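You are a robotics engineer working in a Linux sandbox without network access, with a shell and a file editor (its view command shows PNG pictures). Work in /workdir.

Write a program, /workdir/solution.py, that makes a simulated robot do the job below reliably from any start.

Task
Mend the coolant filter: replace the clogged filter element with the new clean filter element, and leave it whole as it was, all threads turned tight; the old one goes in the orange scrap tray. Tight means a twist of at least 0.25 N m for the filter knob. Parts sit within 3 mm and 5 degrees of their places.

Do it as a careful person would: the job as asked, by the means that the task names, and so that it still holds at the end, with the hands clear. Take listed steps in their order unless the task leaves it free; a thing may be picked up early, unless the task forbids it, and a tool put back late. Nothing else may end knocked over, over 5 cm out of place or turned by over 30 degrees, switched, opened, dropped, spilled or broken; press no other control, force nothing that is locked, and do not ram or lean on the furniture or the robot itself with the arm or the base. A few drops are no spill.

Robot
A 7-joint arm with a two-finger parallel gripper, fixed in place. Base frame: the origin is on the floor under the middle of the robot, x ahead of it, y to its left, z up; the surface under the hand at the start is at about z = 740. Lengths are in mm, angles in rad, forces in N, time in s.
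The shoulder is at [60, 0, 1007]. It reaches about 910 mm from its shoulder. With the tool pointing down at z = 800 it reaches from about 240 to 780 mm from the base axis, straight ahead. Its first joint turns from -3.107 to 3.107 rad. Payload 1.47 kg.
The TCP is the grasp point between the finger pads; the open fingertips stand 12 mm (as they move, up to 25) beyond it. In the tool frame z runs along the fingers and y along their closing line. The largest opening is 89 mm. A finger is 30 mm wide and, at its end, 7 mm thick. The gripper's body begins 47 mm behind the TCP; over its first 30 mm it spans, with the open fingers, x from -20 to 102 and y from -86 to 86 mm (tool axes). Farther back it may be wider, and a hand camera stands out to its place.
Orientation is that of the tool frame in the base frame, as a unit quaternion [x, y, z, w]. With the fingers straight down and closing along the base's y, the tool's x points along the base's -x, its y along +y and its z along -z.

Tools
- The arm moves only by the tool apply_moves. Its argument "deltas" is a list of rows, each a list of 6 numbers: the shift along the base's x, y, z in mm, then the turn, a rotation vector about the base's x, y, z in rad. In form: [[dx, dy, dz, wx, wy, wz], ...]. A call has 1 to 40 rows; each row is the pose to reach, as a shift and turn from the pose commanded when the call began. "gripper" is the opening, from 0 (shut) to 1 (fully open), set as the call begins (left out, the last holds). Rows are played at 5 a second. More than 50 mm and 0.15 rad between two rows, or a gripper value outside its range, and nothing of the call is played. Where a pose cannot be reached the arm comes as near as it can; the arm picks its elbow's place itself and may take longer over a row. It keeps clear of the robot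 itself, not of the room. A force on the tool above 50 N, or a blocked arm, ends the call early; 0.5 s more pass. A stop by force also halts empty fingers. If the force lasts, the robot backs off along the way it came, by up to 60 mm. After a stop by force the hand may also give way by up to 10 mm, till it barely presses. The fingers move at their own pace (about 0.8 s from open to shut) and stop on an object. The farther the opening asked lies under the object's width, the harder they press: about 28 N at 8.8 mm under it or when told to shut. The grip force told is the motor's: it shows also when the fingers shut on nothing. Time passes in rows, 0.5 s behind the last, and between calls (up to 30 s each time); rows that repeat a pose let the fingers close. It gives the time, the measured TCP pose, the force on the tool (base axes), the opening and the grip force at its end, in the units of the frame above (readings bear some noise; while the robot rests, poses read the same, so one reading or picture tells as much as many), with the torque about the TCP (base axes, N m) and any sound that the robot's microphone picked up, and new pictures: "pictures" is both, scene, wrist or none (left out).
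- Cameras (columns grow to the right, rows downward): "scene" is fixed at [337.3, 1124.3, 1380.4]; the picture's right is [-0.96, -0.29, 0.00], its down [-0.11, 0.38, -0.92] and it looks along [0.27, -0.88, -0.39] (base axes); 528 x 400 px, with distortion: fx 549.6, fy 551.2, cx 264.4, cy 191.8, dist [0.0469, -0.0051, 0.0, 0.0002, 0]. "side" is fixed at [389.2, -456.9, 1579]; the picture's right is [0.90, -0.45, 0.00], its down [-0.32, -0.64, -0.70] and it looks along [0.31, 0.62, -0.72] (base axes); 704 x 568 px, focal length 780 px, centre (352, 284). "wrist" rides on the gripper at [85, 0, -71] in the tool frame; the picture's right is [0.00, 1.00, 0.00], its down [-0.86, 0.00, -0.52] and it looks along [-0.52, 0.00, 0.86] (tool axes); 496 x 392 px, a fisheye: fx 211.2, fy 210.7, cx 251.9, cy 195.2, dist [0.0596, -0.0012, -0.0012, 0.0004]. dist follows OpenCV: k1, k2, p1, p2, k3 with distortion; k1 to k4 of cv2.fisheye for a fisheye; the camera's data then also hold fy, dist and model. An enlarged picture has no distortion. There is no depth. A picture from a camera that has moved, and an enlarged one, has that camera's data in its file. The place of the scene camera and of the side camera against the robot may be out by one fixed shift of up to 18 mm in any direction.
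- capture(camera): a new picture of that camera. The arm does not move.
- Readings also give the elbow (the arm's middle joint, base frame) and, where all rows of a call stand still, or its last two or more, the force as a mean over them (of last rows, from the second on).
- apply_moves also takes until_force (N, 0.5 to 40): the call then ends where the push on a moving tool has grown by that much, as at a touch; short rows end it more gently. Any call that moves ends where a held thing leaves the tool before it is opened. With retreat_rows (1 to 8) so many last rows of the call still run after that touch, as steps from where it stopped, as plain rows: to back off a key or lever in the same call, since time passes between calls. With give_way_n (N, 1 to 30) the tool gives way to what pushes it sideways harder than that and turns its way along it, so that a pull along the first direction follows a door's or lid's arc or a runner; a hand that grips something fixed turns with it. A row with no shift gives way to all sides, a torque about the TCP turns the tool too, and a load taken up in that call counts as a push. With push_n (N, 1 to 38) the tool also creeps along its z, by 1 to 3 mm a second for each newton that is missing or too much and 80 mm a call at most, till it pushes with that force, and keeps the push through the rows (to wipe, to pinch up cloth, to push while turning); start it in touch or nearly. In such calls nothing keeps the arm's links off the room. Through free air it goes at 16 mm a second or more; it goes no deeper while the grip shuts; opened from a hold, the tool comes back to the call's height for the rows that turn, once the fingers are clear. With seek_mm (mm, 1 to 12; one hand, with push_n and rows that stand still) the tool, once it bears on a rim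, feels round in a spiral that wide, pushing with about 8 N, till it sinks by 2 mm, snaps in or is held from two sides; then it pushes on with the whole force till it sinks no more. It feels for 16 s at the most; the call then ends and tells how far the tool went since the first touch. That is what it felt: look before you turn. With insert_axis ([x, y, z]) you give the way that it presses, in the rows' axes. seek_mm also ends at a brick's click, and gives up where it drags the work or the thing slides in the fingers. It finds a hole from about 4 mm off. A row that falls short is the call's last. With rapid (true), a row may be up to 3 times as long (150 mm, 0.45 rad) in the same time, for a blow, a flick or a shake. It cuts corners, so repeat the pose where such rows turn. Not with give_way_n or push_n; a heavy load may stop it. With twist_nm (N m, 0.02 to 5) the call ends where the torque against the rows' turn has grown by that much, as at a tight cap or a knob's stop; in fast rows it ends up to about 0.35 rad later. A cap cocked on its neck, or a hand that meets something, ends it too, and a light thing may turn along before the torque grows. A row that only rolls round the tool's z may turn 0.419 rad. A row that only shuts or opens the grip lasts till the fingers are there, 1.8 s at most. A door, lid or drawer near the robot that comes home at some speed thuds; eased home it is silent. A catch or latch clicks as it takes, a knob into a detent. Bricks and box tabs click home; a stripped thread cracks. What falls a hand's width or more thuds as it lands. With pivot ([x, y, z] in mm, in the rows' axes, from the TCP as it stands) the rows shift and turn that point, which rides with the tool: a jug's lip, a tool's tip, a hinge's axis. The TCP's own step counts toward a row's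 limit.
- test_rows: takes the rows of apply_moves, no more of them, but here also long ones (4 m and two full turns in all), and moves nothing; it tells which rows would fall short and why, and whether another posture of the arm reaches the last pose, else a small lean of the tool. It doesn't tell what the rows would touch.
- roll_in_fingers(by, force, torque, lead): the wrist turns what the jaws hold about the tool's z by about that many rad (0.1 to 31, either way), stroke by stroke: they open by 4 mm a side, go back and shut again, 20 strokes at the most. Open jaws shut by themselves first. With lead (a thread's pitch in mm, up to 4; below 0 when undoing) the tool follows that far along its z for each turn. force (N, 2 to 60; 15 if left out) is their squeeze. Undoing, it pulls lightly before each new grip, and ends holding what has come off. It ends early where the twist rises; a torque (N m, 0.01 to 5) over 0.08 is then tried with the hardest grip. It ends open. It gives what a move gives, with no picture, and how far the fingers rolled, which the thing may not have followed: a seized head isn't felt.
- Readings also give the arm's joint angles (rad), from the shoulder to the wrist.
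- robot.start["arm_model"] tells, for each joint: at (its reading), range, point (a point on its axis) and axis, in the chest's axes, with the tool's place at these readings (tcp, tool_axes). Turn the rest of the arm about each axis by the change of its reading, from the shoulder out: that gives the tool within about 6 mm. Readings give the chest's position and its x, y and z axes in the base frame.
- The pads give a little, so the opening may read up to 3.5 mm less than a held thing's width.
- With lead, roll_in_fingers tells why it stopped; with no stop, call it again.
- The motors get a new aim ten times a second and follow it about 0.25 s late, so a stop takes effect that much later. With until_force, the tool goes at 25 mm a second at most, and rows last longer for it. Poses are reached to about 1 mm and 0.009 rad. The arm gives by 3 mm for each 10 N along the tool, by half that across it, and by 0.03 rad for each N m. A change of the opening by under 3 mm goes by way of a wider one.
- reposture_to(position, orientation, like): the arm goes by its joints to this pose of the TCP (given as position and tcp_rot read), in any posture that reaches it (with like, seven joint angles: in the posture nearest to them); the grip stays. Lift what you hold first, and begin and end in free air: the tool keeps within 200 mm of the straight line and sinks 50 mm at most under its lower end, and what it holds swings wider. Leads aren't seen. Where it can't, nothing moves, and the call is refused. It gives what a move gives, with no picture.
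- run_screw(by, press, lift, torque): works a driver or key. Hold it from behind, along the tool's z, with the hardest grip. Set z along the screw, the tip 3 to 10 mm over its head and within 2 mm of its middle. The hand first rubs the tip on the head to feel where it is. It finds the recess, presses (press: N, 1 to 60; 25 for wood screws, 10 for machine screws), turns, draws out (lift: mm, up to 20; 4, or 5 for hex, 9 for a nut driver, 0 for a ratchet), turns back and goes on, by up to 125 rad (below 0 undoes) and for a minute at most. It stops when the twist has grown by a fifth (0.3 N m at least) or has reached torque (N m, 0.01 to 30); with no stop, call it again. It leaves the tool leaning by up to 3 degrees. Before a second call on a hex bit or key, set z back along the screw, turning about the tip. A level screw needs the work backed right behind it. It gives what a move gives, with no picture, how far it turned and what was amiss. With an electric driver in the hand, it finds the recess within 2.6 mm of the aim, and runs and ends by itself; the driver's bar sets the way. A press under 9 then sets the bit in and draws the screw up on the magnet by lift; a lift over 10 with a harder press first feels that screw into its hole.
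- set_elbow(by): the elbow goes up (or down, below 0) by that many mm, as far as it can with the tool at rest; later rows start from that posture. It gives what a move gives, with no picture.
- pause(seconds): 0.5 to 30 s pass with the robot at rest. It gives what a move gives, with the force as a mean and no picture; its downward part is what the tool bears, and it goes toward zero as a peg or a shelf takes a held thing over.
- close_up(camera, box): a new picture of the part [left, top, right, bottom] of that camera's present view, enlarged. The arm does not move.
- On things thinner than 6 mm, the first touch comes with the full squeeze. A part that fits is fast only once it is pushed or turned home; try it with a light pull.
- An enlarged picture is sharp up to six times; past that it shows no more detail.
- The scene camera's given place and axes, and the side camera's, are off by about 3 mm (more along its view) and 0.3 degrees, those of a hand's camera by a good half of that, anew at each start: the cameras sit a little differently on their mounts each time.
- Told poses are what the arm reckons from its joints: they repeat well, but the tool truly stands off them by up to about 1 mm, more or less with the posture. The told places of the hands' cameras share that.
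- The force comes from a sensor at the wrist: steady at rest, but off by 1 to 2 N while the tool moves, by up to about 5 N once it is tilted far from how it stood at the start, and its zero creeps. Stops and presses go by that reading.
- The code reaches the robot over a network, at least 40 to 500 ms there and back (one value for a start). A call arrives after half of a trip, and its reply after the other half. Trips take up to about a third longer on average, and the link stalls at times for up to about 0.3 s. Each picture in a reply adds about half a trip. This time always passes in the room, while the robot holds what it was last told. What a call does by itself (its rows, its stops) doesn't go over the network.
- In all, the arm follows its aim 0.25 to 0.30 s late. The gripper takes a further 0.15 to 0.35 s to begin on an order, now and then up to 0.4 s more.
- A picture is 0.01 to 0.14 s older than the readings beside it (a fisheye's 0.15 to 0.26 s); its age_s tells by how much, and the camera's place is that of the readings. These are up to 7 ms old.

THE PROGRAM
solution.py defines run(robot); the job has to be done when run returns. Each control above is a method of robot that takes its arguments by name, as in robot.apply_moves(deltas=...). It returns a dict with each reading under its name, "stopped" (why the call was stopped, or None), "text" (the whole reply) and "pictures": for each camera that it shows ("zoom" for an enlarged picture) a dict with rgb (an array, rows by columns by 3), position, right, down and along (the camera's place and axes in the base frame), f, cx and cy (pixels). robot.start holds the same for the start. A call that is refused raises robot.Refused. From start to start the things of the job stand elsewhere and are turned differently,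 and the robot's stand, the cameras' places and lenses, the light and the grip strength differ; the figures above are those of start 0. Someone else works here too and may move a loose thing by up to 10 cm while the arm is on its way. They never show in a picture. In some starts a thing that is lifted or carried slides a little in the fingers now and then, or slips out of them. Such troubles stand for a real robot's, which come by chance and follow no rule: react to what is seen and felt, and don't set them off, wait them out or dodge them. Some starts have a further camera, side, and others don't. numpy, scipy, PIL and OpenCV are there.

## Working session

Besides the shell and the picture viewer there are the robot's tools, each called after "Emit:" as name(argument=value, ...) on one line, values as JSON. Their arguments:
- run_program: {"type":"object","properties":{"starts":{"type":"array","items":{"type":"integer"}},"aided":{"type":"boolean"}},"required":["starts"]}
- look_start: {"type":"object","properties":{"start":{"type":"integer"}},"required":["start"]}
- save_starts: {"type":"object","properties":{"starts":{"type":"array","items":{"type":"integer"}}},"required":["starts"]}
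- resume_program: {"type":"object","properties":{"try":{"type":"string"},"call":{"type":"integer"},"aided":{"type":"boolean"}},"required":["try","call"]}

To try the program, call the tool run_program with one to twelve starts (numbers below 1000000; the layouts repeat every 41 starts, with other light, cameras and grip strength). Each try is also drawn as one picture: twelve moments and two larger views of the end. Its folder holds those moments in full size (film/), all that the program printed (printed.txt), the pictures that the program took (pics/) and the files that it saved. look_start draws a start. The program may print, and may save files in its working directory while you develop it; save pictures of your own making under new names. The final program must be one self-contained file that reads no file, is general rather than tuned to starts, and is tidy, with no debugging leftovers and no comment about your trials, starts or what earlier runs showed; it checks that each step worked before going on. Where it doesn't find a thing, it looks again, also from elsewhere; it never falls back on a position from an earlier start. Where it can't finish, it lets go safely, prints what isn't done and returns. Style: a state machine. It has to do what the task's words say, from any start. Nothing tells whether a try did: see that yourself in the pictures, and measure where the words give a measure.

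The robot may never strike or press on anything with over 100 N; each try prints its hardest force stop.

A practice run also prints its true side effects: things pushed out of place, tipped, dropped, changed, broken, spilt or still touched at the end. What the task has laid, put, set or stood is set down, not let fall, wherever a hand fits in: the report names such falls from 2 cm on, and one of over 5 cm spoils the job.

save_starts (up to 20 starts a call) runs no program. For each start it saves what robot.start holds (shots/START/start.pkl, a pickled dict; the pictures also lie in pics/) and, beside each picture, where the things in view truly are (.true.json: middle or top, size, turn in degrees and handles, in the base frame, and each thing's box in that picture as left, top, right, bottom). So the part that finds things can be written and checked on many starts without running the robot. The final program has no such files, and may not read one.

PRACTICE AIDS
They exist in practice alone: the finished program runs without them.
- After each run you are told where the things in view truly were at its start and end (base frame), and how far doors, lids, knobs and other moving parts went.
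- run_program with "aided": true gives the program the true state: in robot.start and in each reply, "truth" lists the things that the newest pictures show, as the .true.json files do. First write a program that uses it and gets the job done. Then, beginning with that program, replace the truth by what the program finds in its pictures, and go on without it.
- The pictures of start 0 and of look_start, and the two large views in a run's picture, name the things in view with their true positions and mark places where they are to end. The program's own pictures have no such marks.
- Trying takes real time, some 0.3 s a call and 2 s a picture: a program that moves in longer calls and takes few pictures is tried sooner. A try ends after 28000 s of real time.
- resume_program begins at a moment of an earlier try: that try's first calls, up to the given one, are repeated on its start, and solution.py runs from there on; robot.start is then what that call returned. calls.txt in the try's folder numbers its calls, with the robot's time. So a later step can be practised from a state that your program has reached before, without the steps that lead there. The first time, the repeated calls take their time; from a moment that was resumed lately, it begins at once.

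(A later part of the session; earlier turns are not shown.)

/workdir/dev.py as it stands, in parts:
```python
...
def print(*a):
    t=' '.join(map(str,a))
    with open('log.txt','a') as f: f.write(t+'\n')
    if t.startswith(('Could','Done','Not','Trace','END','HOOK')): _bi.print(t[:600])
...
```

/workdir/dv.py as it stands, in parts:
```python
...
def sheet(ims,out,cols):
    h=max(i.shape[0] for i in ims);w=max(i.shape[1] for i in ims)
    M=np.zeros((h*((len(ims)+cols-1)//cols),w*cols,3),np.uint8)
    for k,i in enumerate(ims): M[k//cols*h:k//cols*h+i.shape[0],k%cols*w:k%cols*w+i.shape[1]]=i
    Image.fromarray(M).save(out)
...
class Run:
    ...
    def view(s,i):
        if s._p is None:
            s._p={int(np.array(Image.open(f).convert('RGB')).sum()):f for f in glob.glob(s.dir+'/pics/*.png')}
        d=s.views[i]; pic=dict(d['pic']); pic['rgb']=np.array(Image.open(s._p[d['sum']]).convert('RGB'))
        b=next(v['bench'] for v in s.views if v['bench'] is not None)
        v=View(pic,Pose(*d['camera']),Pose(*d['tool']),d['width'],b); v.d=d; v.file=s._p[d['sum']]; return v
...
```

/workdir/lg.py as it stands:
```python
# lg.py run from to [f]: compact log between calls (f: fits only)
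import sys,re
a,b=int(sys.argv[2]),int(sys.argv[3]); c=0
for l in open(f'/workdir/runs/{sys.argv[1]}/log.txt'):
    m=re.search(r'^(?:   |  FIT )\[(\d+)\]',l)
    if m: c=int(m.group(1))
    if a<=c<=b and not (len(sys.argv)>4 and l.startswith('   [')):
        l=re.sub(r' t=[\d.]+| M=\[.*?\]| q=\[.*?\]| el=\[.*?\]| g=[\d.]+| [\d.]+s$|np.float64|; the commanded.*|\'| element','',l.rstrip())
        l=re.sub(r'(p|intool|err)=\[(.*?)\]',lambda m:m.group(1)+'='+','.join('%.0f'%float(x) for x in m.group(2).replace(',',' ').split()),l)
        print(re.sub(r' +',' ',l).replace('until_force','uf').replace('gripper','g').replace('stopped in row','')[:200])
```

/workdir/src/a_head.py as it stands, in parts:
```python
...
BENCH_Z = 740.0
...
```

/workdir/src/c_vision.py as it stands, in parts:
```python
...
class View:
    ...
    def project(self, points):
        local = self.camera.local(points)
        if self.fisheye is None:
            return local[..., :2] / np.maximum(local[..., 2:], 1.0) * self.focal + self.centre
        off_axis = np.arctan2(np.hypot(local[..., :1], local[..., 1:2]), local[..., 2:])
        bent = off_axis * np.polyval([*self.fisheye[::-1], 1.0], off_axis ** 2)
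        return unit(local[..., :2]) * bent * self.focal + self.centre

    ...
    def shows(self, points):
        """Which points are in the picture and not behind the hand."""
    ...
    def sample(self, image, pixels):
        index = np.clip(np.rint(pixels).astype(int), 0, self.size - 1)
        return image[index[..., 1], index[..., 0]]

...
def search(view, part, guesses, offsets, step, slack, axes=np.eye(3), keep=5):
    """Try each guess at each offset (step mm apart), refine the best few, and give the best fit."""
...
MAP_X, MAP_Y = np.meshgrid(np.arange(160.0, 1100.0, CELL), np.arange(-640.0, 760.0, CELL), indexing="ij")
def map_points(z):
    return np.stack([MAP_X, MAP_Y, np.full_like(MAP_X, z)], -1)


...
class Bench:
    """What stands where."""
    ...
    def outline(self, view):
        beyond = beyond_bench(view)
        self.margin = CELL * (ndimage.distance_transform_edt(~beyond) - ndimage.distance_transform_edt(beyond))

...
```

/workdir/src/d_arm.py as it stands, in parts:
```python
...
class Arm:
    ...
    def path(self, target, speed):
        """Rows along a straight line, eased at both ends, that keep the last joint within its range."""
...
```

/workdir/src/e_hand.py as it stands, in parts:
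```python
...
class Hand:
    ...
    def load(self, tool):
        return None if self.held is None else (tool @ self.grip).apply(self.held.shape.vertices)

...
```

Emit:
run_program(starts=[82,83,84,85,86,87,88,89,90,91,92,93], aided=true)

```text
start 82: the program ran to its end; ended at 861 s after 295 calls; force stops 0; side effects: none; picture: runs/021_start82/film.png
truly, at the start (base frame, mm): clean filter element middle [621.0, 6.0, 775.0], turned 100.0 degrees; filter bowl middle [730.0, 30.0, 817.0], turned -90.0 degrees; filter knob middle [729.0, 30.0, 873.0], turned -90.0 degrees; orange scrap tray top [648.0, 258.0, 744.0], turned -55.0 degrees
truly, at the end (base frame, mm): clean filter element middle [731.0, 30.0, 811.0], turned 107.0 degrees; filter bowl middle [730.0, 29.0, 817.0], turned -102.0 degrees; filter knob middle [729.0, 29.0, 873.0], turned -31.0 degrees; clogged filter element middle [648.0, 257.0, 779.0], turned -62.0 degrees; orange scrap tray top [648.0, 258.0, 744.0], turned -55.0 degrees
HOOK dropped bowl foot [ 0.21 -0.07  8.08]
Could not lift off the bowl: the bowl slipped out of the fingers
HOOK dropped clogged element foot [ 0.92  0.63 11.51]
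Could not put the clogged element in the scrap tray: the clogged element slipped out of the fingers
HOOK dropped bowl foot [ 0.  0. 13.]
Could not put the bowl back: a move was stopped: None
Done: the element is changed, the old one is in the tray, the knob bears 0.43 N m.
END INSPECT {'REMOVE_BOWL': 1, 'SCRAP_ELEMENT': 1, 'FIT_BOWL': 1}

start 83: the program ran to its end; ended at 734 s after 261 calls; force stops 0; side effects: none; picture: runs/021_start83/film.png
truly, at the start (base frame, mm): clean filter element middle [591.0, 26.0, 775.0], turned 129.0 degrees; filter bowl middle [730.0, 130.0, 817.0], turned -90.0 degrees; filter knob middle [729.0, 130.0, 873.0], turned -90.0 degrees; orange scrap tray top [629.0, 367.0, 744.0], turned -58.0 degrees
truly, at the end (base frame, mm): clean filter element middle [730.0, 130.0, 811.0], turned 150.0 degrees; filter bowl middle [730.0, 131.0, 817.0], turned -95.0 degrees; filter knob middle [729.0, 129.0, 873.0], turned -63.0 degrees; clogged filter element middle [628.0, 365.0, 779.0], turned -71.0 degrees; orange scrap tray top [629.0, 367.0, 744.0], turned -58.0 degrees
HOOK dropped clean element foot [-6.96 -5.19 12.98]
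Could not fit the clean element: a move was stopped: None
HOOK dropped bowl foot [ 0.  0. 13.]
Could not put the bowl back: a move was stopped: None
HOOK dropped knob foot [0. 0. 2.]
Done: the element is changed, the old one is in the tray, the knob bears 0.54 N m.
END INSPECT {'FIT_ELEMENT': 1, 'FIT_BOWL': 1}

start 84: the program ran to its end; ended at 539 s after 201 calls; force stops 0; side effects: none; picture: runs/021_start84/film.png
truly, at the start (base frame, mm): clean filter element middle [444.0, -83.0, 775.0], turned -170.0 degrees; filter bowl middle [680.0, -20.0, 817.0], turned -90.0 degrees; filter knob middle [679.0, -20.0, 873.0], turned -90.0 degrees; orange scrap tray top [565.0, 181.0, 744.0], turned -99.0 degrees; scrap tray middle [565.0, 181.0, 757.0], turned -99.0 degrees
truly, at the end (base frame, mm): clean filter element middle [444.0, -83.0, 775.0], turned -170.0 degrees; filter bowl middle [560.0, -140.0, 781.0], turned -93.0 degrees; filter knob middle [540.0, -21.0, 755.0], turned 74.0 degrees; clogged filter element middle [559.0, 179.0, 761.0], turned 10.0 degrees; orange scrap tray top [647.0, 178.0, 744.0], turned 100.0 degrees; scrap tray middle [647.0, 178.0, 757.0], turned 100.0 degrees; filter leaflet middle [927.0, 33.0, 873.0], turned -93.0 degrees
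HOOK dropped knob foot [0.45 1.38 5.  ]
HOOK dropped clogged element foot [-3.8   7.57 12.48]
Could not put the clogged element in the scrap tray: a move was stopped: None
Could not put the clogged element in the scrap tray: the fingers missed the clogged element
Could not put the clogged element in the scrap tray: the clogged element is not between the fingers
Could not put the clogged element in the scrap tray: no way to set the clogged element down
Could not put the clogged element in the scrap tray: no way to set the clogged element down
Could not put the clogged element in the scrap tray: no way to set the clogged element down
Could not put the clogged element in the scrap tray: no way to set the clogged element down
Could not put the clogged element in the scrap tray: no way to set the clogged element down
Could not put the clogged element in the scrap tray: no way to set the clogged element down
Could not put the clogged element in the scrap tray: no way to set the clogged element down
Could not put the clogged element in the scrap tray: no way to set the clogged element down
Could not put the clogged element in the scrap tray: no way to set the clogged element down
Not done: put the clogged element in the scrap tray; fit the clean element; put the bowl back; start the knob on its thread; screw the knob down; make sure that the knob is tight; look the work over
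END SCRAP_ELEMENT {'SCRAP_ELEMENT': 12}

start 85: the program ran to its end; ended at 915 s after 365 calls; force stops 0; side effects: none; picture: runs/021_start85/film.png
truly, at the start (base frame, mm): clean filter element middle [703.0, 88.0, 775.0], turned 47.0 degrees; filter bowl middle [630.0, 30.0, 817.0], turned -90.0 degrees; filter knob middle [629.0, 30.0, 873.0], turned -90.0 degrees; orange scrap tray top [511.0, 286.0, 744.0], turned -80.0 degrees; scrap tray middle [511.0, 286.0, 757.0], turned -80.0 degrees
truly, at the end (base frame, mm): clean filter element middle [630.0, 30.0, 811.0], turned 19.0 degrees; filter bowl middle [630.0, 31.0, 817.0], turned -98.0 degrees; filter knob middle [629.0, 30.0, 873.0], turned -68.0 degrees; clogged filter element middle [509.0, 288.0, 779.0], turned -64.0 degrees; orange scrap tray top [511.0, 286.0, 744.0], turned -80.0 degrees
HOOK dropped bowl foot [  0.31   0.26 -16.5 ]
Could not lift off the bowl: the bowl slipped out of the fingers
HOOK dropped clean element foot [14.39 11.6  12.99]
Could not fit the clean element: a move was stopped: None
HOOK dropped knob foot [-7.5  -0.48 20.67]
Could not start the knob on its thread: a move was stopped: None
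Done: the element is changed, the old one is in the tray, the knob bears 0.44 N m.
END INSPECT {'REMOVE_BOWL': 1, 'FIT_ELEMENT': 1, 'START_KNOB': 1}

start 86: the program ran to its end; ended at 770 s after 268 calls; force stops 0; side effects: none; picture: runs/021_start86/film.png
truly, at the start (base frame, mm): clean filter element middle [750.0, -208.0, 775.0], turned 173.0 degrees; filter bowl middle [730.0, 30.0, 817.0], turned -90.0 degrees; filter knob middle [729.0, 30.0, 873.0], turned -90.0 degrees; orange scrap tray top [595.0, 271.0, 744.0], turned -126.0 degrees
truly, at the end (base frame, mm): clean filter element middle [730.0, 31.0, 811.0], turned 159.0 degrees; filter bowl middle [730.0, 31.0, 817.0], turned -89.0 degrees; filter knob middle [729.0, 29.0, 873.0], turned -28.0 degrees; clogged filter element middle [592.0, 272.0, 766.0], turned 30.0 degrees; orange scrap tray top [594.0, 272.0, 744.0], turned -127.0 degrees
HOOK dropped bowl foot [-20.82 -12.96  12.64]
Could not lift off the bowl: a move was stopped: None
HOOK dropped clogged element foot [-24.12  44.31  12.66]
Could not put the clogged element in the scrap tray: a move was stopped: None
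HOOK dropped knob foot [0. 0. 2.]
Done: the element is changed, the old one is in the tray, the knob bears 0.48 N m.
END INSPECT {'REMOVE_BOWL': 1, 'SCRAP_ELEMENT': 1}

start 87: the program ran to its end; ended at 1187 s after 413 calls; force stops 0; side effects: none; picture: runs/021_start87/film.png
truly, at the start (base frame, mm): clean filter element middle [489.0, 82.0, 775.0], turned -140.0 degrees; filter bowl middle [630.0, 80.0, 817.0], turned -90.0 degrees; filter knob middle [629.0, 80.0, 873.0], turned -90.0 degrees; orange scrap tray top [645.0, 328.0, 744.0], turned -103.0 degrees
truly, at the end (base frame, mm): clean filter element middle [631.0, 80.0, 811.0], turned -120.0 degrees; filter bowl middle [630.0, 80.0, 817.0], turned 36.0 degrees; filter knob middle [629.0, 80.0, 873.0], turned -103.0 degrees; clogged filter element middle [648.0, 328.0, 779.0], turned -68.0 degrees; orange scrap tray top [645.0, 328.0, 744.0], turned -103.0 degrees
HOOK dropped knob foot [-18.79 -15.32  19.68]
Could not unscrew the knob and set it aside: a move was stopped: None
HOOK dropped bowl foot [-37.48  34.75  12.81]
Could not lift off the bowl: a move was stopped: None
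HOOK dropped clean element foot [-23.59   0.3   13.  ]
Could not fit the clean element: a move was stopped: None
Done: the element is changed, the old one is in the tray, the knob bears 0.42 N m.
END INSPECT {'REMOVE_KNOB': 1, 'REMOVE_BOWL': 1, 'FIT_ELEMENT': 1}

start 88: the program ran to its end; ended at 840 s after 325 calls; force stops 0; side effects: none; picture: runs/021_start88/film.png
truly, at the start (base frame, mm): clean filter element middle [692.0, -54.0, 775.0], turned 111.0 degrees; filter bowl middle [630.0, 130.0, 817.0], turned -90.0 degrees; filter knob middle [629.0, 130.0, 873.0], turned -90.0 degrees; orange scrap tray top [586.0, 370.0, 744.0], turned -116.0 degrees
truly, at the end (base frame, mm): clean filter element middle [630.0, 130.0, 811.0], turned -73.0 degrees; filter bowl middle [631.0, 130.0, 817.0], turned -75.0 degrees; filter knob middle [631.0, 129.0, 873.0], turned 54.0 degrees; clogged filter element middle [588.0, 369.0, 779.0], turned -73.0 degrees; orange scrap tray top [586.0, 370.0, 744.0], turned -116.0 degrees
HOOK dropped knob foot [-0.27 -1.52  3.23]
Could not unscrew the knob and set it aside: the arm fell short of a pose
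HOOK dropped clean element foot [  7.7  -23.06  12.93]
Could not fit the clean element: a move was stopped: None
HOOK dropped knob foot [ 0.   -0.    2.88]
Done: the element is changed, the old one is in the tray, the knob bears 0.40 N m.
END INSPECT {'REMOVE_KNOB': 1, 'FIT_ELEMENT': 1}

start 89: the program ran to its end; ended at 857 s after 325 calls; force stops 0; side effects: none; picture: runs/021_start89/film.png
truly, at the start (base frame, mm): clean filter element middle [460.0, 59.0, 775.0], turned -159.0 degrees; filter bowl middle [630.0, 130.0, 817.0], turned -90.0 degrees; filter knob middle [629.0, 130.0, 873.0], turned -90.0 degrees; orange scrap tray top [614.0, 378.0, 744.0], turned -80.0 degrees
truly, at the end (base frame, mm): clean filter element middle [630.0, 131.0, 811.0], turned -161.0 degrees; filter bowl middle [630.0, 131.0, 817.0], turned -100.0 degrees; filter knob middle [631.0, 130.0, 873.0], turned 79.0 degrees; clogged filter element middle [615.0, 380.0, 779.0], turned -74.0 degrees; orange scrap tray top [614.0, 378.0, 744.0], turned -80.0 degrees
HOOK dropped knob foot [-27.64   8.77  19.59]
Could not unscrew the knob and set it aside: a move was stopped: None
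HOOK dropped bowl foot [ -0.02   0.31 -11.53]
Could not lift off the bowl: the bowl slipped out of the fingers
Could not start the knob on its thread: no way to set the knob down
HOOK dropped knob foot [-16.85  16.93  20.58]
Could not start the knob on its thread: a move was stopped: None
Done: the element is changed, the old one is in the tray, the knob bears 0.42 N m.
END INSPECT {'REMOVE_KNOB': 1, 'REMOVE_BOWL': 1, 'START_KNOB': 2}

start 90: the program ran to its end; ended at 453 s after 166 calls; force stops 0; side effects: none; picture: runs/021_start90/film.png
truly, at the start (base frame, mm): clean filter element middle [644.0, -111.0, 775.0], turned 95.0 degrees; filter bowl middle [730.0, -20.0, 817.0], turned -90.0 degrees; filter knob middle [729.0, -20.0, 873.0], turned -90.0 degrees; orange scrap tray top [607.0, 224.0, 744.0], turned -85.0 degrees
truly, at the end (base frame, mm): clean filter element middle [644.0, -111.0, 775.0], turned 95.0 degrees; filter bowl middle [540.0, -120.0, 781.0], turned -98.0 degrees; filter knob middle [581.0, -21.0, 755.0], turned 61.0 degrees; clogged filter element middle [559.0, 202.0, 762.0], turned 49.0 degrees; orange scrap tray top [462.0, 170.0, 744.0], turned -40.0 degrees; scrap tray middle [462.0, 170.0, 757.0], turned -40.0 degrees; filter leaflet middle [964.0, 35.0, 873.0], turned -109.0 degrees
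HOOK dropped clogged element foot [-10.39  21.48  12.79]
Could not put the clogged element in the scrap tray: a move was stopped: None
Could not put the clogged element in the scrap tray: no way to set the clogged element down
Could not put the clogged element in the scrap tray: no way to set the clogged element down
Could not put the clogged element in the scrap tray: no way to set the clogged element down
Could not put the clogged element in the scrap tray: no way to set the clogged element down
Could not put the clogged element in the scrap tray: no way to set the clogged element down
Could not put the clogged element in the scrap tray: no way to set the clogged element down
Could not put the clogged element in the scrap tray: no way to set the clogged element down
Could not put the clogged element in the scrap tray: no way to set the clogged element down
Could not put the clogged element in the scrap tray: no way to set the clogged element down
Could not put the clogged element in the scrap tray: no way to set the clogged element down
Could not put the clogged element in the scrap tray: no way to set the clogged element down
Not done: put the clogged element in the scrap tray; fit the clean element; put the bowl back; start the knob on its thread; screw the knob down; make sure that the knob is tight; look the work over
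END SCRAP_ELEMENT {'SCRAP_ELEMENT': 12}

start 91: the program ran to its end; ended at 600 s after 227 calls; force stops 0; side effects: none; picture: runs/021_start91/film.png
truly, at the start (base frame, mm): clean filter element middle [704.0, -123.0, 775.0], turned -150.0 degrees; filter bowl middle [680.0, 130.0, 817.0], turned -90.0 degrees; filter knob middle [679.0, 130.0, 873.0], turned -90.0 degrees; orange scrap tray top [564.0, 311.0, 744.0], turned -118.0 degrees
truly, at the end (base frame, mm): clean filter element middle [675.0, 5.0, 775.0], turned 142.0 degrees; filter bowl middle [620.0, -40.0, 781.0], turned -115.0 degrees; filter knob middle [521.0, 2.0, 755.0], turned 176.0 degrees; clogged filter element middle [563.0, 309.0, 766.0], turned -150.0 degrees; orange scrap tray top [564.0, 311.0, 744.0], turned -118.0 degrees; filter leaflet middle [897.0, 144.0, 873.0], turned -100.0 degrees; scrap tray middle [564.0, 311.0, 757.0], turned -118.0 degrees
HOOK dropped knob foot [-11.42  -1.1   20.62]
Could not unscrew the knob and set it aside: a move was stopped: None
HOOK dropped clogged element foot [-24.13  39.88  12.78]
Could not put the clogged element in the scrap tray: a move was stopped: None
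HOOK dropped clean element foot [ 0.87 -8.89 13.  ]
Could not fit the clean element: a move was stopped: None
Could not fit the clean element: no way to set the clean element down
Could not fit the clean element: no way to set the clean element down
Could not fit the clean element: no way to set the clean element down
Could not fit the clean element: no way to set the clean element down
Could not fit the clean element: no way to set the clean element down
Could not fit the clean element: no way to set the clean element down
Could not fit the clean element: no way to set the clean element down
Could not fit the clean element: no way to set the clean element down
Could not fit the clean element: no way to set the clean element down
Could not fit the clean element: no way to set the clean element down
Could not fit the clean element: no way to set the clean element down
Not done: fit the clean element; put the bowl back; start the knob on its thread; screw the knob down; make sure that the knob is tight; look the work over
Could not set down what is held: no way to set the clean element down
END FIT_ELEMENT {'REMOVE_KNOB': 1, 'SCRAP_ELEMENT': 1, 'FIT_ELEMENT': 12}

start 92: the program ran to its end; ended at 978 s after 385 calls; force stops 0; side effects: none; picture: runs/021_start92/film.png
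truly, at the start (base frame, mm): clean filter element middle [583.0, -34.0, 775.0], turned -152.0 degrees; filter bowl middle [630.0, 130.0, 817.0], turned -90.0 degrees; filter knob middle [629.0, 130.0, 873.0], turned -90.0 degrees; orange scrap tray top [487.0, 233.0, 744.0], turned -125.0 degrees
truly, at the end (base frame, mm): clean filter element middle [630.0, 130.0, 811.0], turned -132.0 degrees; filter bowl middle [630.0, 130.0, 817.0], turned -32.0 degrees; filter knob middle [630.0, 129.0, 873.0], turned -21.0 degrees; clogged filter element middle [488.0, 232.0, 779.0], turned -77.0 degrees; orange scrap tray top [487.0, 233.0, 744.0], turned -125.0 degrees; scrap tray middle [487.0, 233.0, 757.0], turned -125.0 degrees
HOOK dropped bowl foot [  8.66 -23.3   12.66]
Could not lift off the bowl: a move was stopped: None
HOOK dropped clogged element foot [0.01 1.24 3.27]
Could not put the clogged element in the scrap tray: the clogged element slipped out of the fingers
HOOK dropped knob foot [0. 0. 7.]
Could not start the knob on its thread: a move was stopped: None
Done: the element is changed, the old one is in the tray, the knob bears 0.60 N m.
END INSPECT {'REMOVE_BOWL': 1, 'SCRAP_ELEMENT': 1, 'START_KNOB': 1}

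start 93: the program ran to its end; ended at 3237 s after 1116 calls; force stops 0; side effects: cf knob on the floor; picture: runs/021_start93/film.png
truly, at the start (base frame, mm): clean filter element middle [644.0, -45.0, 775.0], turned -89.0 degrees; filter bowl middle [630.0, 130.0, 817.0], turned -90.0 degrees; filter knob middle [629.0, 130.0, 873.0], turned -90.0 degrees; orange scrap tray top [515.0, 335.0, 744.0], turned -115.0 degrees; scrap tray middle [515.0, 335.0, 757.0], turned -115.0 degrees
truly, at the end (base frame, mm): clean filter element middle [644.0, -45.0, 775.0], turned -89.0 degrees; filter bowl middle [630.0, 130.0, 817.0], turned -90.0 degrees; filter knob middle [408.0, 7.0, 16.0], turned 48.0 degrees; orange scrap tray top [515.0, 335.0, 744.0], turned -115.0 degrees; filter leaflet middle [832.0, 135.0, 873.0], turned -87.0 degrees
HOOK dropped knob foot [-35.02  -2.87  20.01]
Could not unscrew the knob and set it aside: a move was stopped: None
Could not unscrew the knob and set it aside: the hand cannot get at the knob
Could not unscrew the knob and set it aside: the hand cannot get at the knob
Could not unscrew the knob and set it aside: the hand cannot get at the knob
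Could not unscrew the knob and set it aside: the hand cannot get at the knob
Could not unscrew the knob and set it aside: the hand cannot get at the knob
Could not unscrew the knob and set it aside: a move was stopped: stopped in row 23: the arm was blocked; the commanded pose is now the measured one
Could not unscrew the knob and set it aside: the hand cannot get at the knob
Could not unscrew the knob and set it aside: the knob is not where it seemed to be
Could not unscrew the knob and set it aside: the knob is not where it seemed to be
Could not unscrew the knob and set it aside: the hand cannot get at the knob
Could not unscrew the knob and set it aside: the hand cannot get at the knob
Not done: unscrew the knob and set it aside; lift off the bowl; put the clogged element in the scrap tray; fit the clean element; put the bowl back; start the knob on its thread; screw the knob down; make sure that the knob is tight; look the work over
END REMOVE_KNOB {'REMOVE_KNOB': 12}
```

```bash
cd /workdir && for s in 90 84; do n=$(grep "== SCRAP" runs/021_start$s/log.txt | sed -n 2p | sed 's/.*call=//'); m=$(grep -A1 "no way" runs/021_start$s/log.txt | sed -n 2p | sed 's/.*call=//'); echo "#### $s"; python3 lg.py 021_start$s $n $m $([ $s = 84 ] && echo f) | cut -c1-150; done;  m=$(grep -A1 "no way" runs/021_start91/log.txt | sed -n 2p | sed 's/.*call=//'); python3 lg.py 021_start91 $((m-12)) $m f | cut -c1-150
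```

```text
#### 90
 [97] 2 {uf: 15} p=719,2,940 F=[0.7, -0.2, -0.5] w=60.1 q7=-1.499
== SCRAP_ELEMENT call=97
 [98] 16 {g: 1.0} p=453,37,1146 F=[0.8, 0.3, -0.4] w=88.9 q7=-0.216
 [99] 2 {g: 1.0} p=453,37,1146 F=[0.8, 0.3, -0.4] w=88.9 q7=-0.216
 TRAY (array([608., 228., 744.]), 95) ([605.0, 225.0, 744.0], -85.0)
 FIT [101] clogged n=25 p=702,172,762 ax=[0.15 0.99 0.01] tilt=89.6 sup=0.86 col=0.66 intool=25,-111,463 lean=119.3 err=1,2,1 ttilt=90
 [102] 15 {g: (0.74)} p=702,172,921 F=[0.3, 0.1, -0.6] w=65.9 q7=-1.011
 [103] 6 {g: (0.74)} p=702,172,832 F=[0.7, 0.3, -0.2] w=65.9 q7=-0.986
 FIT [104] clogged n=1 p=700,171,761 ax=[0.15 0.99 0. ] tilt=90.0 sup=0.85 col=0.67 intool=-2,-1,71 lean=89.9 err=-1,1,0 ttilt=90
 [105] 2 p=700,171,816 F=[0.6, -0.4, -0.1] w=65.9 q7=-0.981
 [106] 13 {uf: 6} p=700,170,771 F=[0.6, 0.0, -0.2] w=65.9 q7=-0.97
 FIT [107] clogged n=1 p=701,171,762 ax=[ 0.15 0.99 -0. ] tilt=90.0 sup=0.75 col=0.56 intool=-0,1,10 lean=90.0 err=-0,1,1 ttilt=90
 [108] 2 {g: 0.34} p=700,171,773 F=[1.3, -0.4, 2.4] w=45.2 q7=-0.97
 [109] 6 {uf: 18} p=700,171,781 F=[0.6, -0.5, -2.0] w=45.2 q7=-0.97
 [110] 9 p=700,170,920 F=[0.5, -0.3, -2.1] w=45.2 q7=-1.014
 FIT [111] clogged n=3 p=702,172,908 ax=[ 0.14 0.99 -0. ] tilt=90.0 sup=0.62 col=0.79 intool=1,2,12 lean=89.9 err=-0,1,0 ttilt=90
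 FIT [111] clogged n=31 p=702,172,908 ax=[ 0.14 0.99 -0. ] tilt=90.0 sup=0.62 col=0.79 intool=1,2,12 lean=89.9 err=-0,1,0 ttilt=90
 [112] 12 p=608,227,920 F=[0.9, -0.2, -2.0] w=45.2 q7=-1.813
 [113] 2 p=608,227,920 F=[0.8, -0.3, -1.8] w=45.2 q7=-1.822
 TRAY (array([360., -48., 744.]), 0) ([511.0, 197.0, 890.0], -40.0)
Could not put the clogged in the scrap tray: no way to set the clogged down
== RECOVER call=114
#### 84
== SCRAP_ELEMENT call=105
 TRAY (array([564., 184., 744.]), 80) ([565.0, 181.0, 744.0], -99.0)
 FIT [109] clogged n=25 p=656,152,762 ax=[0.4 0.92 0.01] tilt=89.7 sup=0.93 col=0.56 intool=-17,-97,439 lean=120.7 err=0,4,1 ttilt=90
 FIT [112] clogged n=1 p=656,150,762 ax=[0.4 0.91 0.01] tilt=89.7 sup=0.90 col=0.60 intool=-0,1,81 lean=109.6 err=0,2,1 ttilt=90
 FIT [115] clogged n=1 p=656,149,761 ax=[ 0.4 0.92 -0. ] tilt=90.1 sup=0.80 col=0.66 intool=1,0,23 lean=110.1 err=0,1,0 ttilt=90
Could not put the clogged in the scrap tray: the fingers missed the clogged
== RECOVER call=116
== SCRAP_ELEMENT call=119
 TRAY (array([584., 192., 744.]), 70) ([579.0, 190.0, 744.0], -109.0)
 FIT [123] clogged n=25 p=661,149,762 ax=[0.32 0.95 0. ] tilt=89.8 sup=0.86 col=0.57 intool=-11,-92,441 lean=120.8 err=2,2,0 ttilt=90
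 FIT [126] clogged n=1 p=660,148,762 ax=[ 0.32 0.95 -0. ] tilt=90.2 sup=0.92 col=0.63 intool=-1,-1,70 lean=90.2 err=1,1,0 ttilt=90
 FIT [131] clogged n=1 p=660,148,762 ax=[ 0.32 0.95 -0. ] tilt=90.2 sup=0.88 col=0.67 intool=-0,0,41 lean=90.2 err=1,1,0 ttilt=90
Could not put the clogged in the scrap tray: the clogged is not between the fingers
== RECOVER call=132
== SCRAP_ELEMENT call=135
 TRAY (array([584., 192., 744.]), 70) ([581.0, 191.0, 744.0], -109.0)
 FIT [139] clogged n=25 p=660,149,763 ax=[0.32 0.95 0. ] tilt=89.8 sup=0.85 col=0.56 intool=-13,-92,440 lean=121.1 err=1,2,1 ttilt=90
 FIT [142] clogged n=1 p=659,148,762 ax=[0.33 0.95 0.01] tilt=89.5 sup=0.89 col=0.60 intool=1,-1,70 lean=-89.5 err=0,1,0 ttilt=90
 FIT [145] clogged n=1 p=658,149,761 ax=[0.32 0.95 0.01] tilt=89.4 sup=0.85 col=0.69 intool=-0,1,11 lean=-89.4 err=0,1,0 ttilt=90
 FIT [150] clogged n=3 p=659,148,910 ax=[0.32 0.95 0.01] tilt=89.4 sup=0.75 col=0.86 intool=0,-1,10 lean=-89.4 err=-1,1,1 ttilt=90
 TRAY (array([764., 216., 744.]), 0) ([666.0, 220.0, 892.0], 120.0)
Could not put the clogged in the scrap tray: no way to set the clogged down
== RECOVER call=157
 FIT [171] clean n=1 p=675,6,776 ax=[-0. 0.02 -1. ] tilt=179.0 sup=0.92 col=1.00 intool=-7,0,81 lean=-150.8 err=-0,1,1 ttilt=180
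 FIT [173] clean n=1 p=675,6,776 ax=[ 0.01 0.02 -1. ] tilt=178.5 sup=0.97 col=1.00 intool=-6,1,82 lean=-150.9 err=0,1,1 ttilt=180
 FIT [176] clean n=1 p=675,5,775 ax=[ 0.01 0.01 -1. ] tilt=179.5 sup=0.86 col=0.92 intool=-8,1,22 lean=-150.6 err=-0,-0,0 ttilt=180
 FIT [181] clean n=3 p=674,5,914 ax=[-0.01 0. -1. ] tilt=179.6 sup=0.81 col=0.93 intool=-7,0,22 lean=-149.9 err=-1,0,-1 ttilt=180
Could not fit the clean: no way to set the clean down
== RECOVER call=181
```

```bash
cd /workdir && m=$(grep -A1 "arm was blocked" runs/021_start93/log.txt | grep "==" | head -1 | sed 's/.*call=//'); grep -E "^\s+(FIT )?\[($(seq -s'|' $((m-3)) $((m+3))))\]" runs/021_start93/log.txt | sed 's/ t=[0-9.]*//; s/M=.*q=\[/q=[/' | cut -c1-220; echo; grep "FIT.* n=8 " runs/021_start93/log.txt | tail -n +6 | sed 's/ax=.*sup/sup/; s/intool.*//' | head -30; python3 - <<'E'
import pickle,numpy as np
V,L=pickle.load(open('/workdir/runs/021_start93/log.pkl','rb'))
s={}
for f in L:
    if f['call']>55 and f['sup']>.55 and f['sup']+.4*f['col']>.75 and V[f['view']]['camera'][0][2]>1100:
        k=tuple((f['p']/30).round()); s.setdefault(k,[]).append((round(f['sup'],2),round(f['col'],2),f['p'].round().tolist()))
for k,v in s.items(): print(len(v),[float(x) for x in max(v)[:2]],max(v)[2])
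E
```

```text
  FIT [483] knob n=90 p=[597.21  82.35 754.27] ax=[0.91 0.01 0.4 ] tilt=66.2 sup=0.49 col=0.72 intool=[-137.83  306.15  316.23] lean=90.0 err=[189.21  75.35 738.27] ttilt=90 1.4s
  FIT [483] knob n=424 p=[555.07 127.38 854.27] ax=[-0.02  0.89 -0.46] tilt=117.7 sup=0.48 col=0.71 intool=[-86.06 244.63 230.58] lean=159.0 err=[147.07 120.38 838.27] ttilt=90 2.5s
  FIT [484] knob n=90 p=[ 772.82 -469.43  756.05] ax=[-0.86 -0.51  0.02] tilt=88.9 sup=0.59 col=0.38 intool=[-351.47  828.44  186.32] lean=-57.7 err=[ 364.82 -476.43  740.05] ttilt=90 1.0s
  FIT [484] knob n=424 p=[ 763.43 -451.18  767.18] ax=[-0.87 -0.49  0.03] tilt=88.2 sup=0.69 col=0.32 intool=[-340.86  808.72  179.68] lean=-57.0 err=[ 355.43 -458.18  751.18] ttilt=90 1.6s
   [485] 24 {'gripper': np.float64(0.52)} p=[685.3, -422.8, 938.5] F=[1.1, -0.1, 0.7] q=[1.8, -1.0, -2.1, 1.4, -0.1, 0.5, -1.5] el=[153.0, -251.0, 1137.0] q7=-1.536 the wrist leant on something, up to 36 N stops so far: 
   [486] 3  p=[685.4, -423.3, 938.3] F=[1.1, 0.0, 0.8] q=[1.8, -1.0, -2.1, 1.4, -0.1, 0.5, -1.5] el=[154.0, -251.0, 1137.0] q7=-1.534 the wrist leant on something, up to 15 N stops so far: 1
   [487] 2 {'gripper': 0.87} p=[685.7, -422.4, 936.9] F=[1.2, 3.9, 0.3] q=[1.8, -1.0, -2.1, 1.4, -0.1, 0.5, -1.5] el=[154.0, -251.0, 1138.0] q7=-1.536 the wrist leant on something, up to 12 N stops so far: 1
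   [488] 2 {'until_force': 15} p=[685.7, -422.4, 936.9] F=[1.2, 4.1, 0.2] q=[1.8, -1.0, -2.1, 1.4, -0.1, 0.5, -1.5] el=[154.0, -251.0, 1138.0] q7=-1.536 stops so far: 1

  FIT [209] knob n=8 p=[650.08 -40.54 757.16] sup=0.42 col=0.23 
  FIT [222] knob n=8 p=[213.62 180.93 791.17] sup=0.12 col=-0.01 
  FIT [235] knob n=8 p=[217.96 170.5  785.92] sup=0.36 col=0.62 
  FIT [346] knob n=8 p=[651.37 -51.5  752.11] sup=0.20 col=0.31 
  FIT [373] knob n=8 p=[643.94 -46.19 766.5 ] sup=0.30 col=0.20 
  FIT [384] knob n=8 p=[657.58  77.78 751.87] sup=0.40 col=0.68 
  FIT [441] knob n=8 p=[200.98 164.55 780.59] sup=0.21 col=0.02 
  FIT [534] knob n=8 p=[646.8  -44.02 754.71] sup=0.42 col=0.16 
  FIT [599] knob n=8 p=[641.03 -62.14 756.03] sup=0.34 col=0.05 
  FIT [625] knob n=8 p=[661.1  -43.28 756.95] sup=0.26 col=0.29 
  FIT [674] knob n=8 p=[634.7  -53.48 752.12] sup=0.35 col=0.13 
  FIT [703] knob n=8 p=[637.34 -47.84 747.52] sup=0.36 col=0.17 
  FIT [729] knob n=8 p=[633.67 -47.26 750.36] sup=0.31 col=0.20 
  FIT [779] knob n=8 p=[650.75 -48.78 767.81] sup=0.27 col=0.40 
  FIT [790] knob n=8 p=[659.58  60.38 766.73] sup=0.40 col=0.74 
  FIT [816] knob n=8 p=[637.04 -44.1  744.5 ] sup=0.15 col=0.06 
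  FIT [864] knob n=8 p=[645.23 -37.38 749.69] sup=0.45 col=0.29 
  FIT [876] knob n=8 p=[218.68 175.09 777.73] sup=0.28 col=0.60 
  FIT [891] knob n=8 p=[203.67 -89.15 794.56] sup=0.24 col=0.58 
  FIT [938] knob n=8 p=[649.99 -47.85 753.2 ] sup=0.42 col=0.23 
  FIT [984] knob n=8 p=[649.98 -41.15 760.8 ] sup=0.42 col=0.35 
  FIT [1006] knob n=8 p=[593.33 321.86 749.03] sup=0.30 col=0.04 
  FIT [1051] knob n=8 p=[637.55 -43.92 744.32] sup=0.37 col=0.17 
  FIT [1098] knob n=8 p=[663.69 -38.54 757.1 ] sup=0.27 col=0.26 
40 [0.64, 0.75] [603.0, 68.0, 757.0]
56 [0.69, 0.83] [652.0, 68.0, 758.0]
34 [0.65, 0.62] [189.0, 170.0, 753.0]
4 [0.58, 0.62] [190.0, 153.0, 754.0]
10 [0.62, 0.62] [571.0, 313.0, 755.0]
13 [0.75, 0.23] [653.0, -44.0, 759.0]
18 [0.7, 0.28] [645.0, -38.0, 757.0]
1 [0.59, 0.71] [558.0, 9.0, 854.0]
9 [0.58, 0.76] [595.0, 168.0, 757.0]
5 [0.61, 0.74] [590.0, 163.0, 768.0]
2 [0.61, 0.77] [657.0, 107.0, 761.0]
1 [0.57, 0.57] [208.0, -111.0, 801.0]
1 [0.63, 0.31] [643.0, -32.0, 776.0]
2 [0.73, 0.44] [583.0, 131.0, 784.0]
12 [0.65, 0.68] [586.0, 52.0, 775.0]
18 [0.66, 0.6] [189.0, -89.0, 751.0]
4 [0.69, 0.48] [212.0, -83.0, 788.0]
8 [0.63, 0.75] [654.0, 59.0, 765.0]
8 [0.73, 0.69] [918.0, 510.0, 755.0]
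13 [0.62, 0.79] [581.0, 68.0, 854.0]
6 [0.63, 0.71] [581.0, 142.0, 785.0]
4 [0.6, 0.82] [588.0, 199.0, 786.0]
5 [0.79, 0.23] [655.0, -45.0, 761.0]
9 [0.72, 0.54] [211.0, 171.0, 787.0]
2 [0.62, 0.49] [214.0, 155.0, 791.0]
3 [0.59, 0.62] [191.0, -67.0, 753.0]
3 [0.71, 0.67] [928.0, 525.0, 732.0]
2 [0.58, 0.67] [658.0, 78.0, 739.0]
2 [0.58, 0.76] [644.0, 29.0, 861.0]
3 [0.67, 0.74] [861.0, 379.0, 836.0]
4 [0.63, 0.59] [577.0, 318.0, 755.0]
3 [0.63, 0.5] [596.0, 102.0, 758.0]
2 [0.59, 0.67] [580.0, 68.0, 858.0]
5 [0.59, 0.86] [653.0, 193.0, 759.0]
1 [0.58, 0.66] [557.0, 7.0, 857.0]
1 [0.58, 0.8] [643.0, 82.0, 782.0]
1 [0.69, 0.32] [763.0, -451.0, 767.0]
1 [0.56, 0.76] [600.0, 88.0, 779.0]
3 [0.75, 0.15] [585.0, 326.0, 749.0]
1 [0.55, 0.85] [618.0, 54.0, 821.0]
2 [0.7, 0.2] [643.0, -51.0, 760.0]
2 [0.55, 0.81] [650.0, 90.0, 771.0]
2 [0.65, 0.62] [915.0, 503.0, 753.0]
1 [0.56, 0.79] [560.0, 26.0, 837.0]
1 [0.58, 0.64] [597.0, 156.0, 764.0]
1 [0.59, 0.47] [660.0, -448.0, 771.0]
1 [0.57, 0.5] [952.0, 517.0, 876.0]
1 [0.71, 0.6] [924.0, 527.0, 739.0]
1 [0.64, 0.84] [857.0, 375.0, 846.0]
1 [0.58, 0.52] [216.0, 167.0, 797.0]
1 [0.73, 0.57] [926.0, 521.0, 735.0]
```

```bash
cd /workdir && python3 - <<'E'
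from dv import *
ims=[]
for d in ('021_start93','021_start90','021_start84'):
    r=Run(d); v=r.view(0); b=Bench([]); b.outline(v)
    P=map_points(BENCH_Z); im=np.uint8(v.sample(v.rgb,v.project(P))*v.shows(P)[...,None]); 
    for lv,c in ((0,(255,0,0)),(90,(0,255,0)),(180,(0,0,255))): im[np.abs(b.margin-lv)<=(4 if lv==0 else 2)]=c
    im=cv2.resize(im[::-1,::-1].copy(),None,fx=1.8,fy=1.8); ims.append(im)
    on=b.margin>0; print(d,'y range',MAP_Y[on].min(),MAP_Y[on].max(),'at x=500',MAP_Y[85][on[85]][[0,-1]],'x range at y=0',MAP_X[:,160][on[:,160]][[0,-1]])
ims+=[np.array(Image.open(f).convert('RGB')) for f in ('shots/11/pics/000_scene.png','shots/8/pics/000_scene.png','shots/2/pics/000_scene.png') if os.path.exists(f)]
sheet(ims,'v/a.png',3)
E
ls shots/11 shots/11/pics
```

```text
021_start93 y range -480.0 756.0 at x=500 [-480.  736.] x range at y=0 [200. 748.]
021_start90 y range -636.0 588.0 at x=500 [-628.  584.] x range at y=0 [300. 860.]
021_start84 y range -624.0 588.0 at x=500 [-624.  584.] x range at y=0 [252. 832.]
shots/11:
pics
start.pkl

shots/11/pics:
000_scene.json
000_scene.png
000_scene.true.json
000_side.json
000_side.png
000_side.true.json
000_wrist.json
000_wrist.png
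000_wrist.true.json
```

View /workdir/v/a.png

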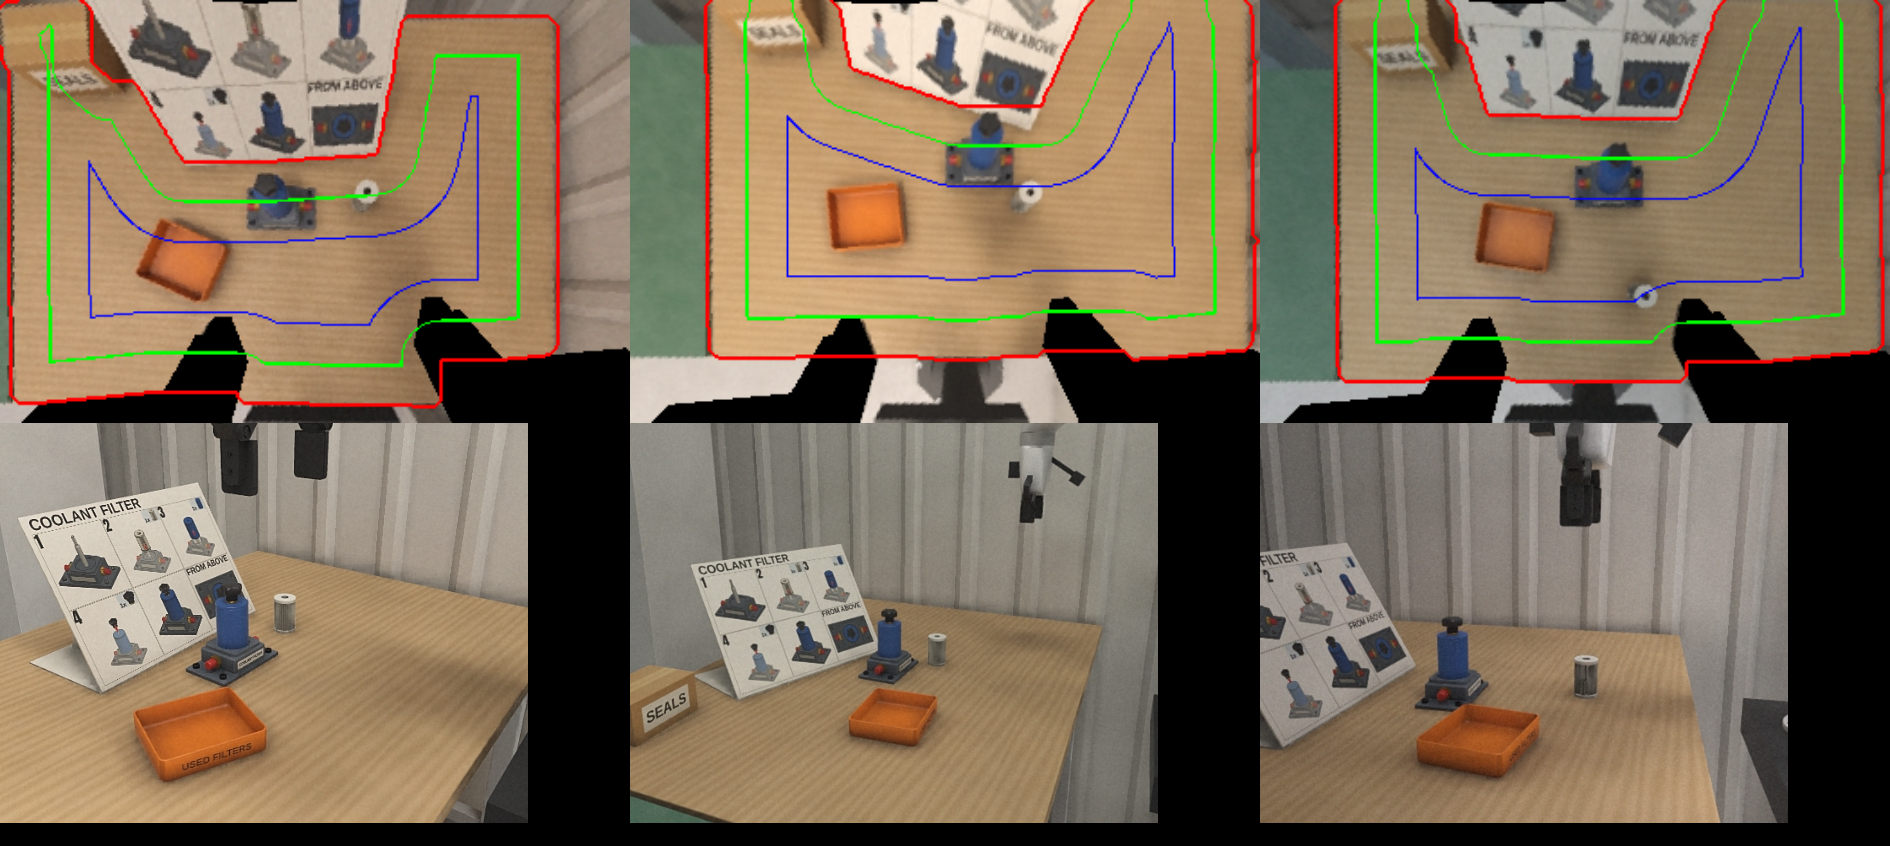

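```bash
cd /workdir && python3 - <<'E'
import glob,re,os,numpy as np
for d in sorted(glob.glob('runs/0[12]*')):
    if not os.path.exists(d+'/log.txt'): continue
    L=open(d+'/log.txt').read().split('\n')
    for i,l in enumerate(L):
        if l.startswith('Could') and ('slipped' in l or 'left the tool' in l) and not any('HOOK' in x for x in L[i-6:i]):
            c=[x for x in L[:i] if x.startswith('   [')][-2:]
            P=[re.search(r'p=\[(.*?)\]',x).group(1) for x in c]
            f=next((x for x in L[i:] if 'FIT [' in x and 'err=' in x),None)
            t=f and (np.array(re.search(r' p=\[(.*?)\]',f).group(1).split(),float)-np.array(re.search(r'err=\[(.*?)\]',f).group(1).split(),float)).round()
            print(d[5:],l[10:30],P,t,f and f.split('ttilt=')[1][:3])
E
```

```text
011_start6 put the clogged elem ['630.6, 130.3, 836.2', '630.6, 130.2, 921.9'] [631. 130. 811.] 0 0
013_start19 put the clogged elem ['730.8, 80.5, 939.7', '730.8, 80.0, 940.8'] [730.  80. 811.] 0 0
013_start19 get clear after a se ['730.8, 80.0, 940.8', '730.8, 80.2, 940.8'] [730.  80. 811.] 0 0
013_start19 put the bowl back: a ['600.2, -18.7, 822.1', '600.5, -18.4, 945.0'] [591. -13. 781.] 0 0
013_start19 get clear after a se ['600.5, -18.4, 945.0', '600.1, -18.4, 944.0'] [591. -13. 781.] 0 0
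013_start19 put the bowl back: a ['501.0, 40.4, 822.5', '500.4, 40.5, 952.4'] [537.  37. 781.] 0 0
013_start19 get clear after a se ['500.4, 40.5, 952.4', '500.4, 40.5, 952.3'] [537.  37. 781.] 0 0
013_start42 fit the clean elemen ['528.7, 41.1, 781.3', '528.0, 41.1, 923.4'] None None
013_start42 get clear after a se ['528.0, 41.1, 923.4', '528.0, 41.0, 923.3'] None None
013_start47 fit the clean elemen ['670.8, -70.4, 940.6', '634.0, 108.0, 941.0'] [659.  -5. 775.] 0 0
013_start47 get clear after a se ['634.0, 108.0, 941.0', '634.4, 107.7, 940.9'] [659.  -5. 775.] 0 0
017_start18 fit the clean elemen ['484.4, -239.0, 810.4', '484.9, -239.6, 940.7'] [ 486. -240.  775.] 0 0
017_start18 put the bowl back: a ['620.7, -179.6, 821.4', '620.2, -179.9, 934.8'] [ 621. -180.  781.] 0 0
017_start42 put the bowl back: a ['737.1, -29.1, 921.4', '572.0, -16.0, 941.8'] [832. -37. 768.] 90 
017_start42 put the bowl back: a ['808.2, -26.2, 921.8', '615.8, -18.3, 939.6'] [ 728. -220.  768.] 90 
017_start42 put the bowl back: t ['723.3, -220.5, 922.2', '502.9, -185.0, 922.7'] [409. -44. 768.] 90 
017_start42 put the bowl back: a ['408.6, -44.4, 788.4', '410.2, -44.5, 883.9'] [415. -45. 768.] 90 
017_start59 lift off the bowl: t ['620.3, -179.6, 952.5', '619.6, -180.2, 852.1'] [ 645. -178.  781.] 0 0
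017_start59 fit the clean elemen ['495.5, -145.4, 810.3', '496.4, -145.1, 937.4'] [ 496. -145.  775.] 0 0
017_start59 put the bowl back: a ['645.0, -177.8, 821.9', '644.8, -177.5, 950.6'] [ 710. -206.  768.] 90 
019_start48 put the bowl back: a ['553.6, 34.9, 791.1', '554.0, 35.0, 931.7'] [590.   1. 781.] 180
019_start6 put the clogged elem ['630.3, 131.0, 836.4', '630.3, 130.3, 905.2'] [630. 131. 811.] 0 0
020_start19 lift off the bowl: t ['730.5, 80.0, 848.3', '729.8, 80.1, 910.7'] [730.  80. 817.] 0 0
020_start7 put the bowl back: a ['580.5, -139.6, 821.6', '580.1, -139.6, 952.8'] [ 517. -160.  768.] 90 
020_start9 lift off the bowl: t ['680.2, 129.7, 847.9', '679.7, 130.2, 937.5'] [680. 130. 817.] 0 0
```

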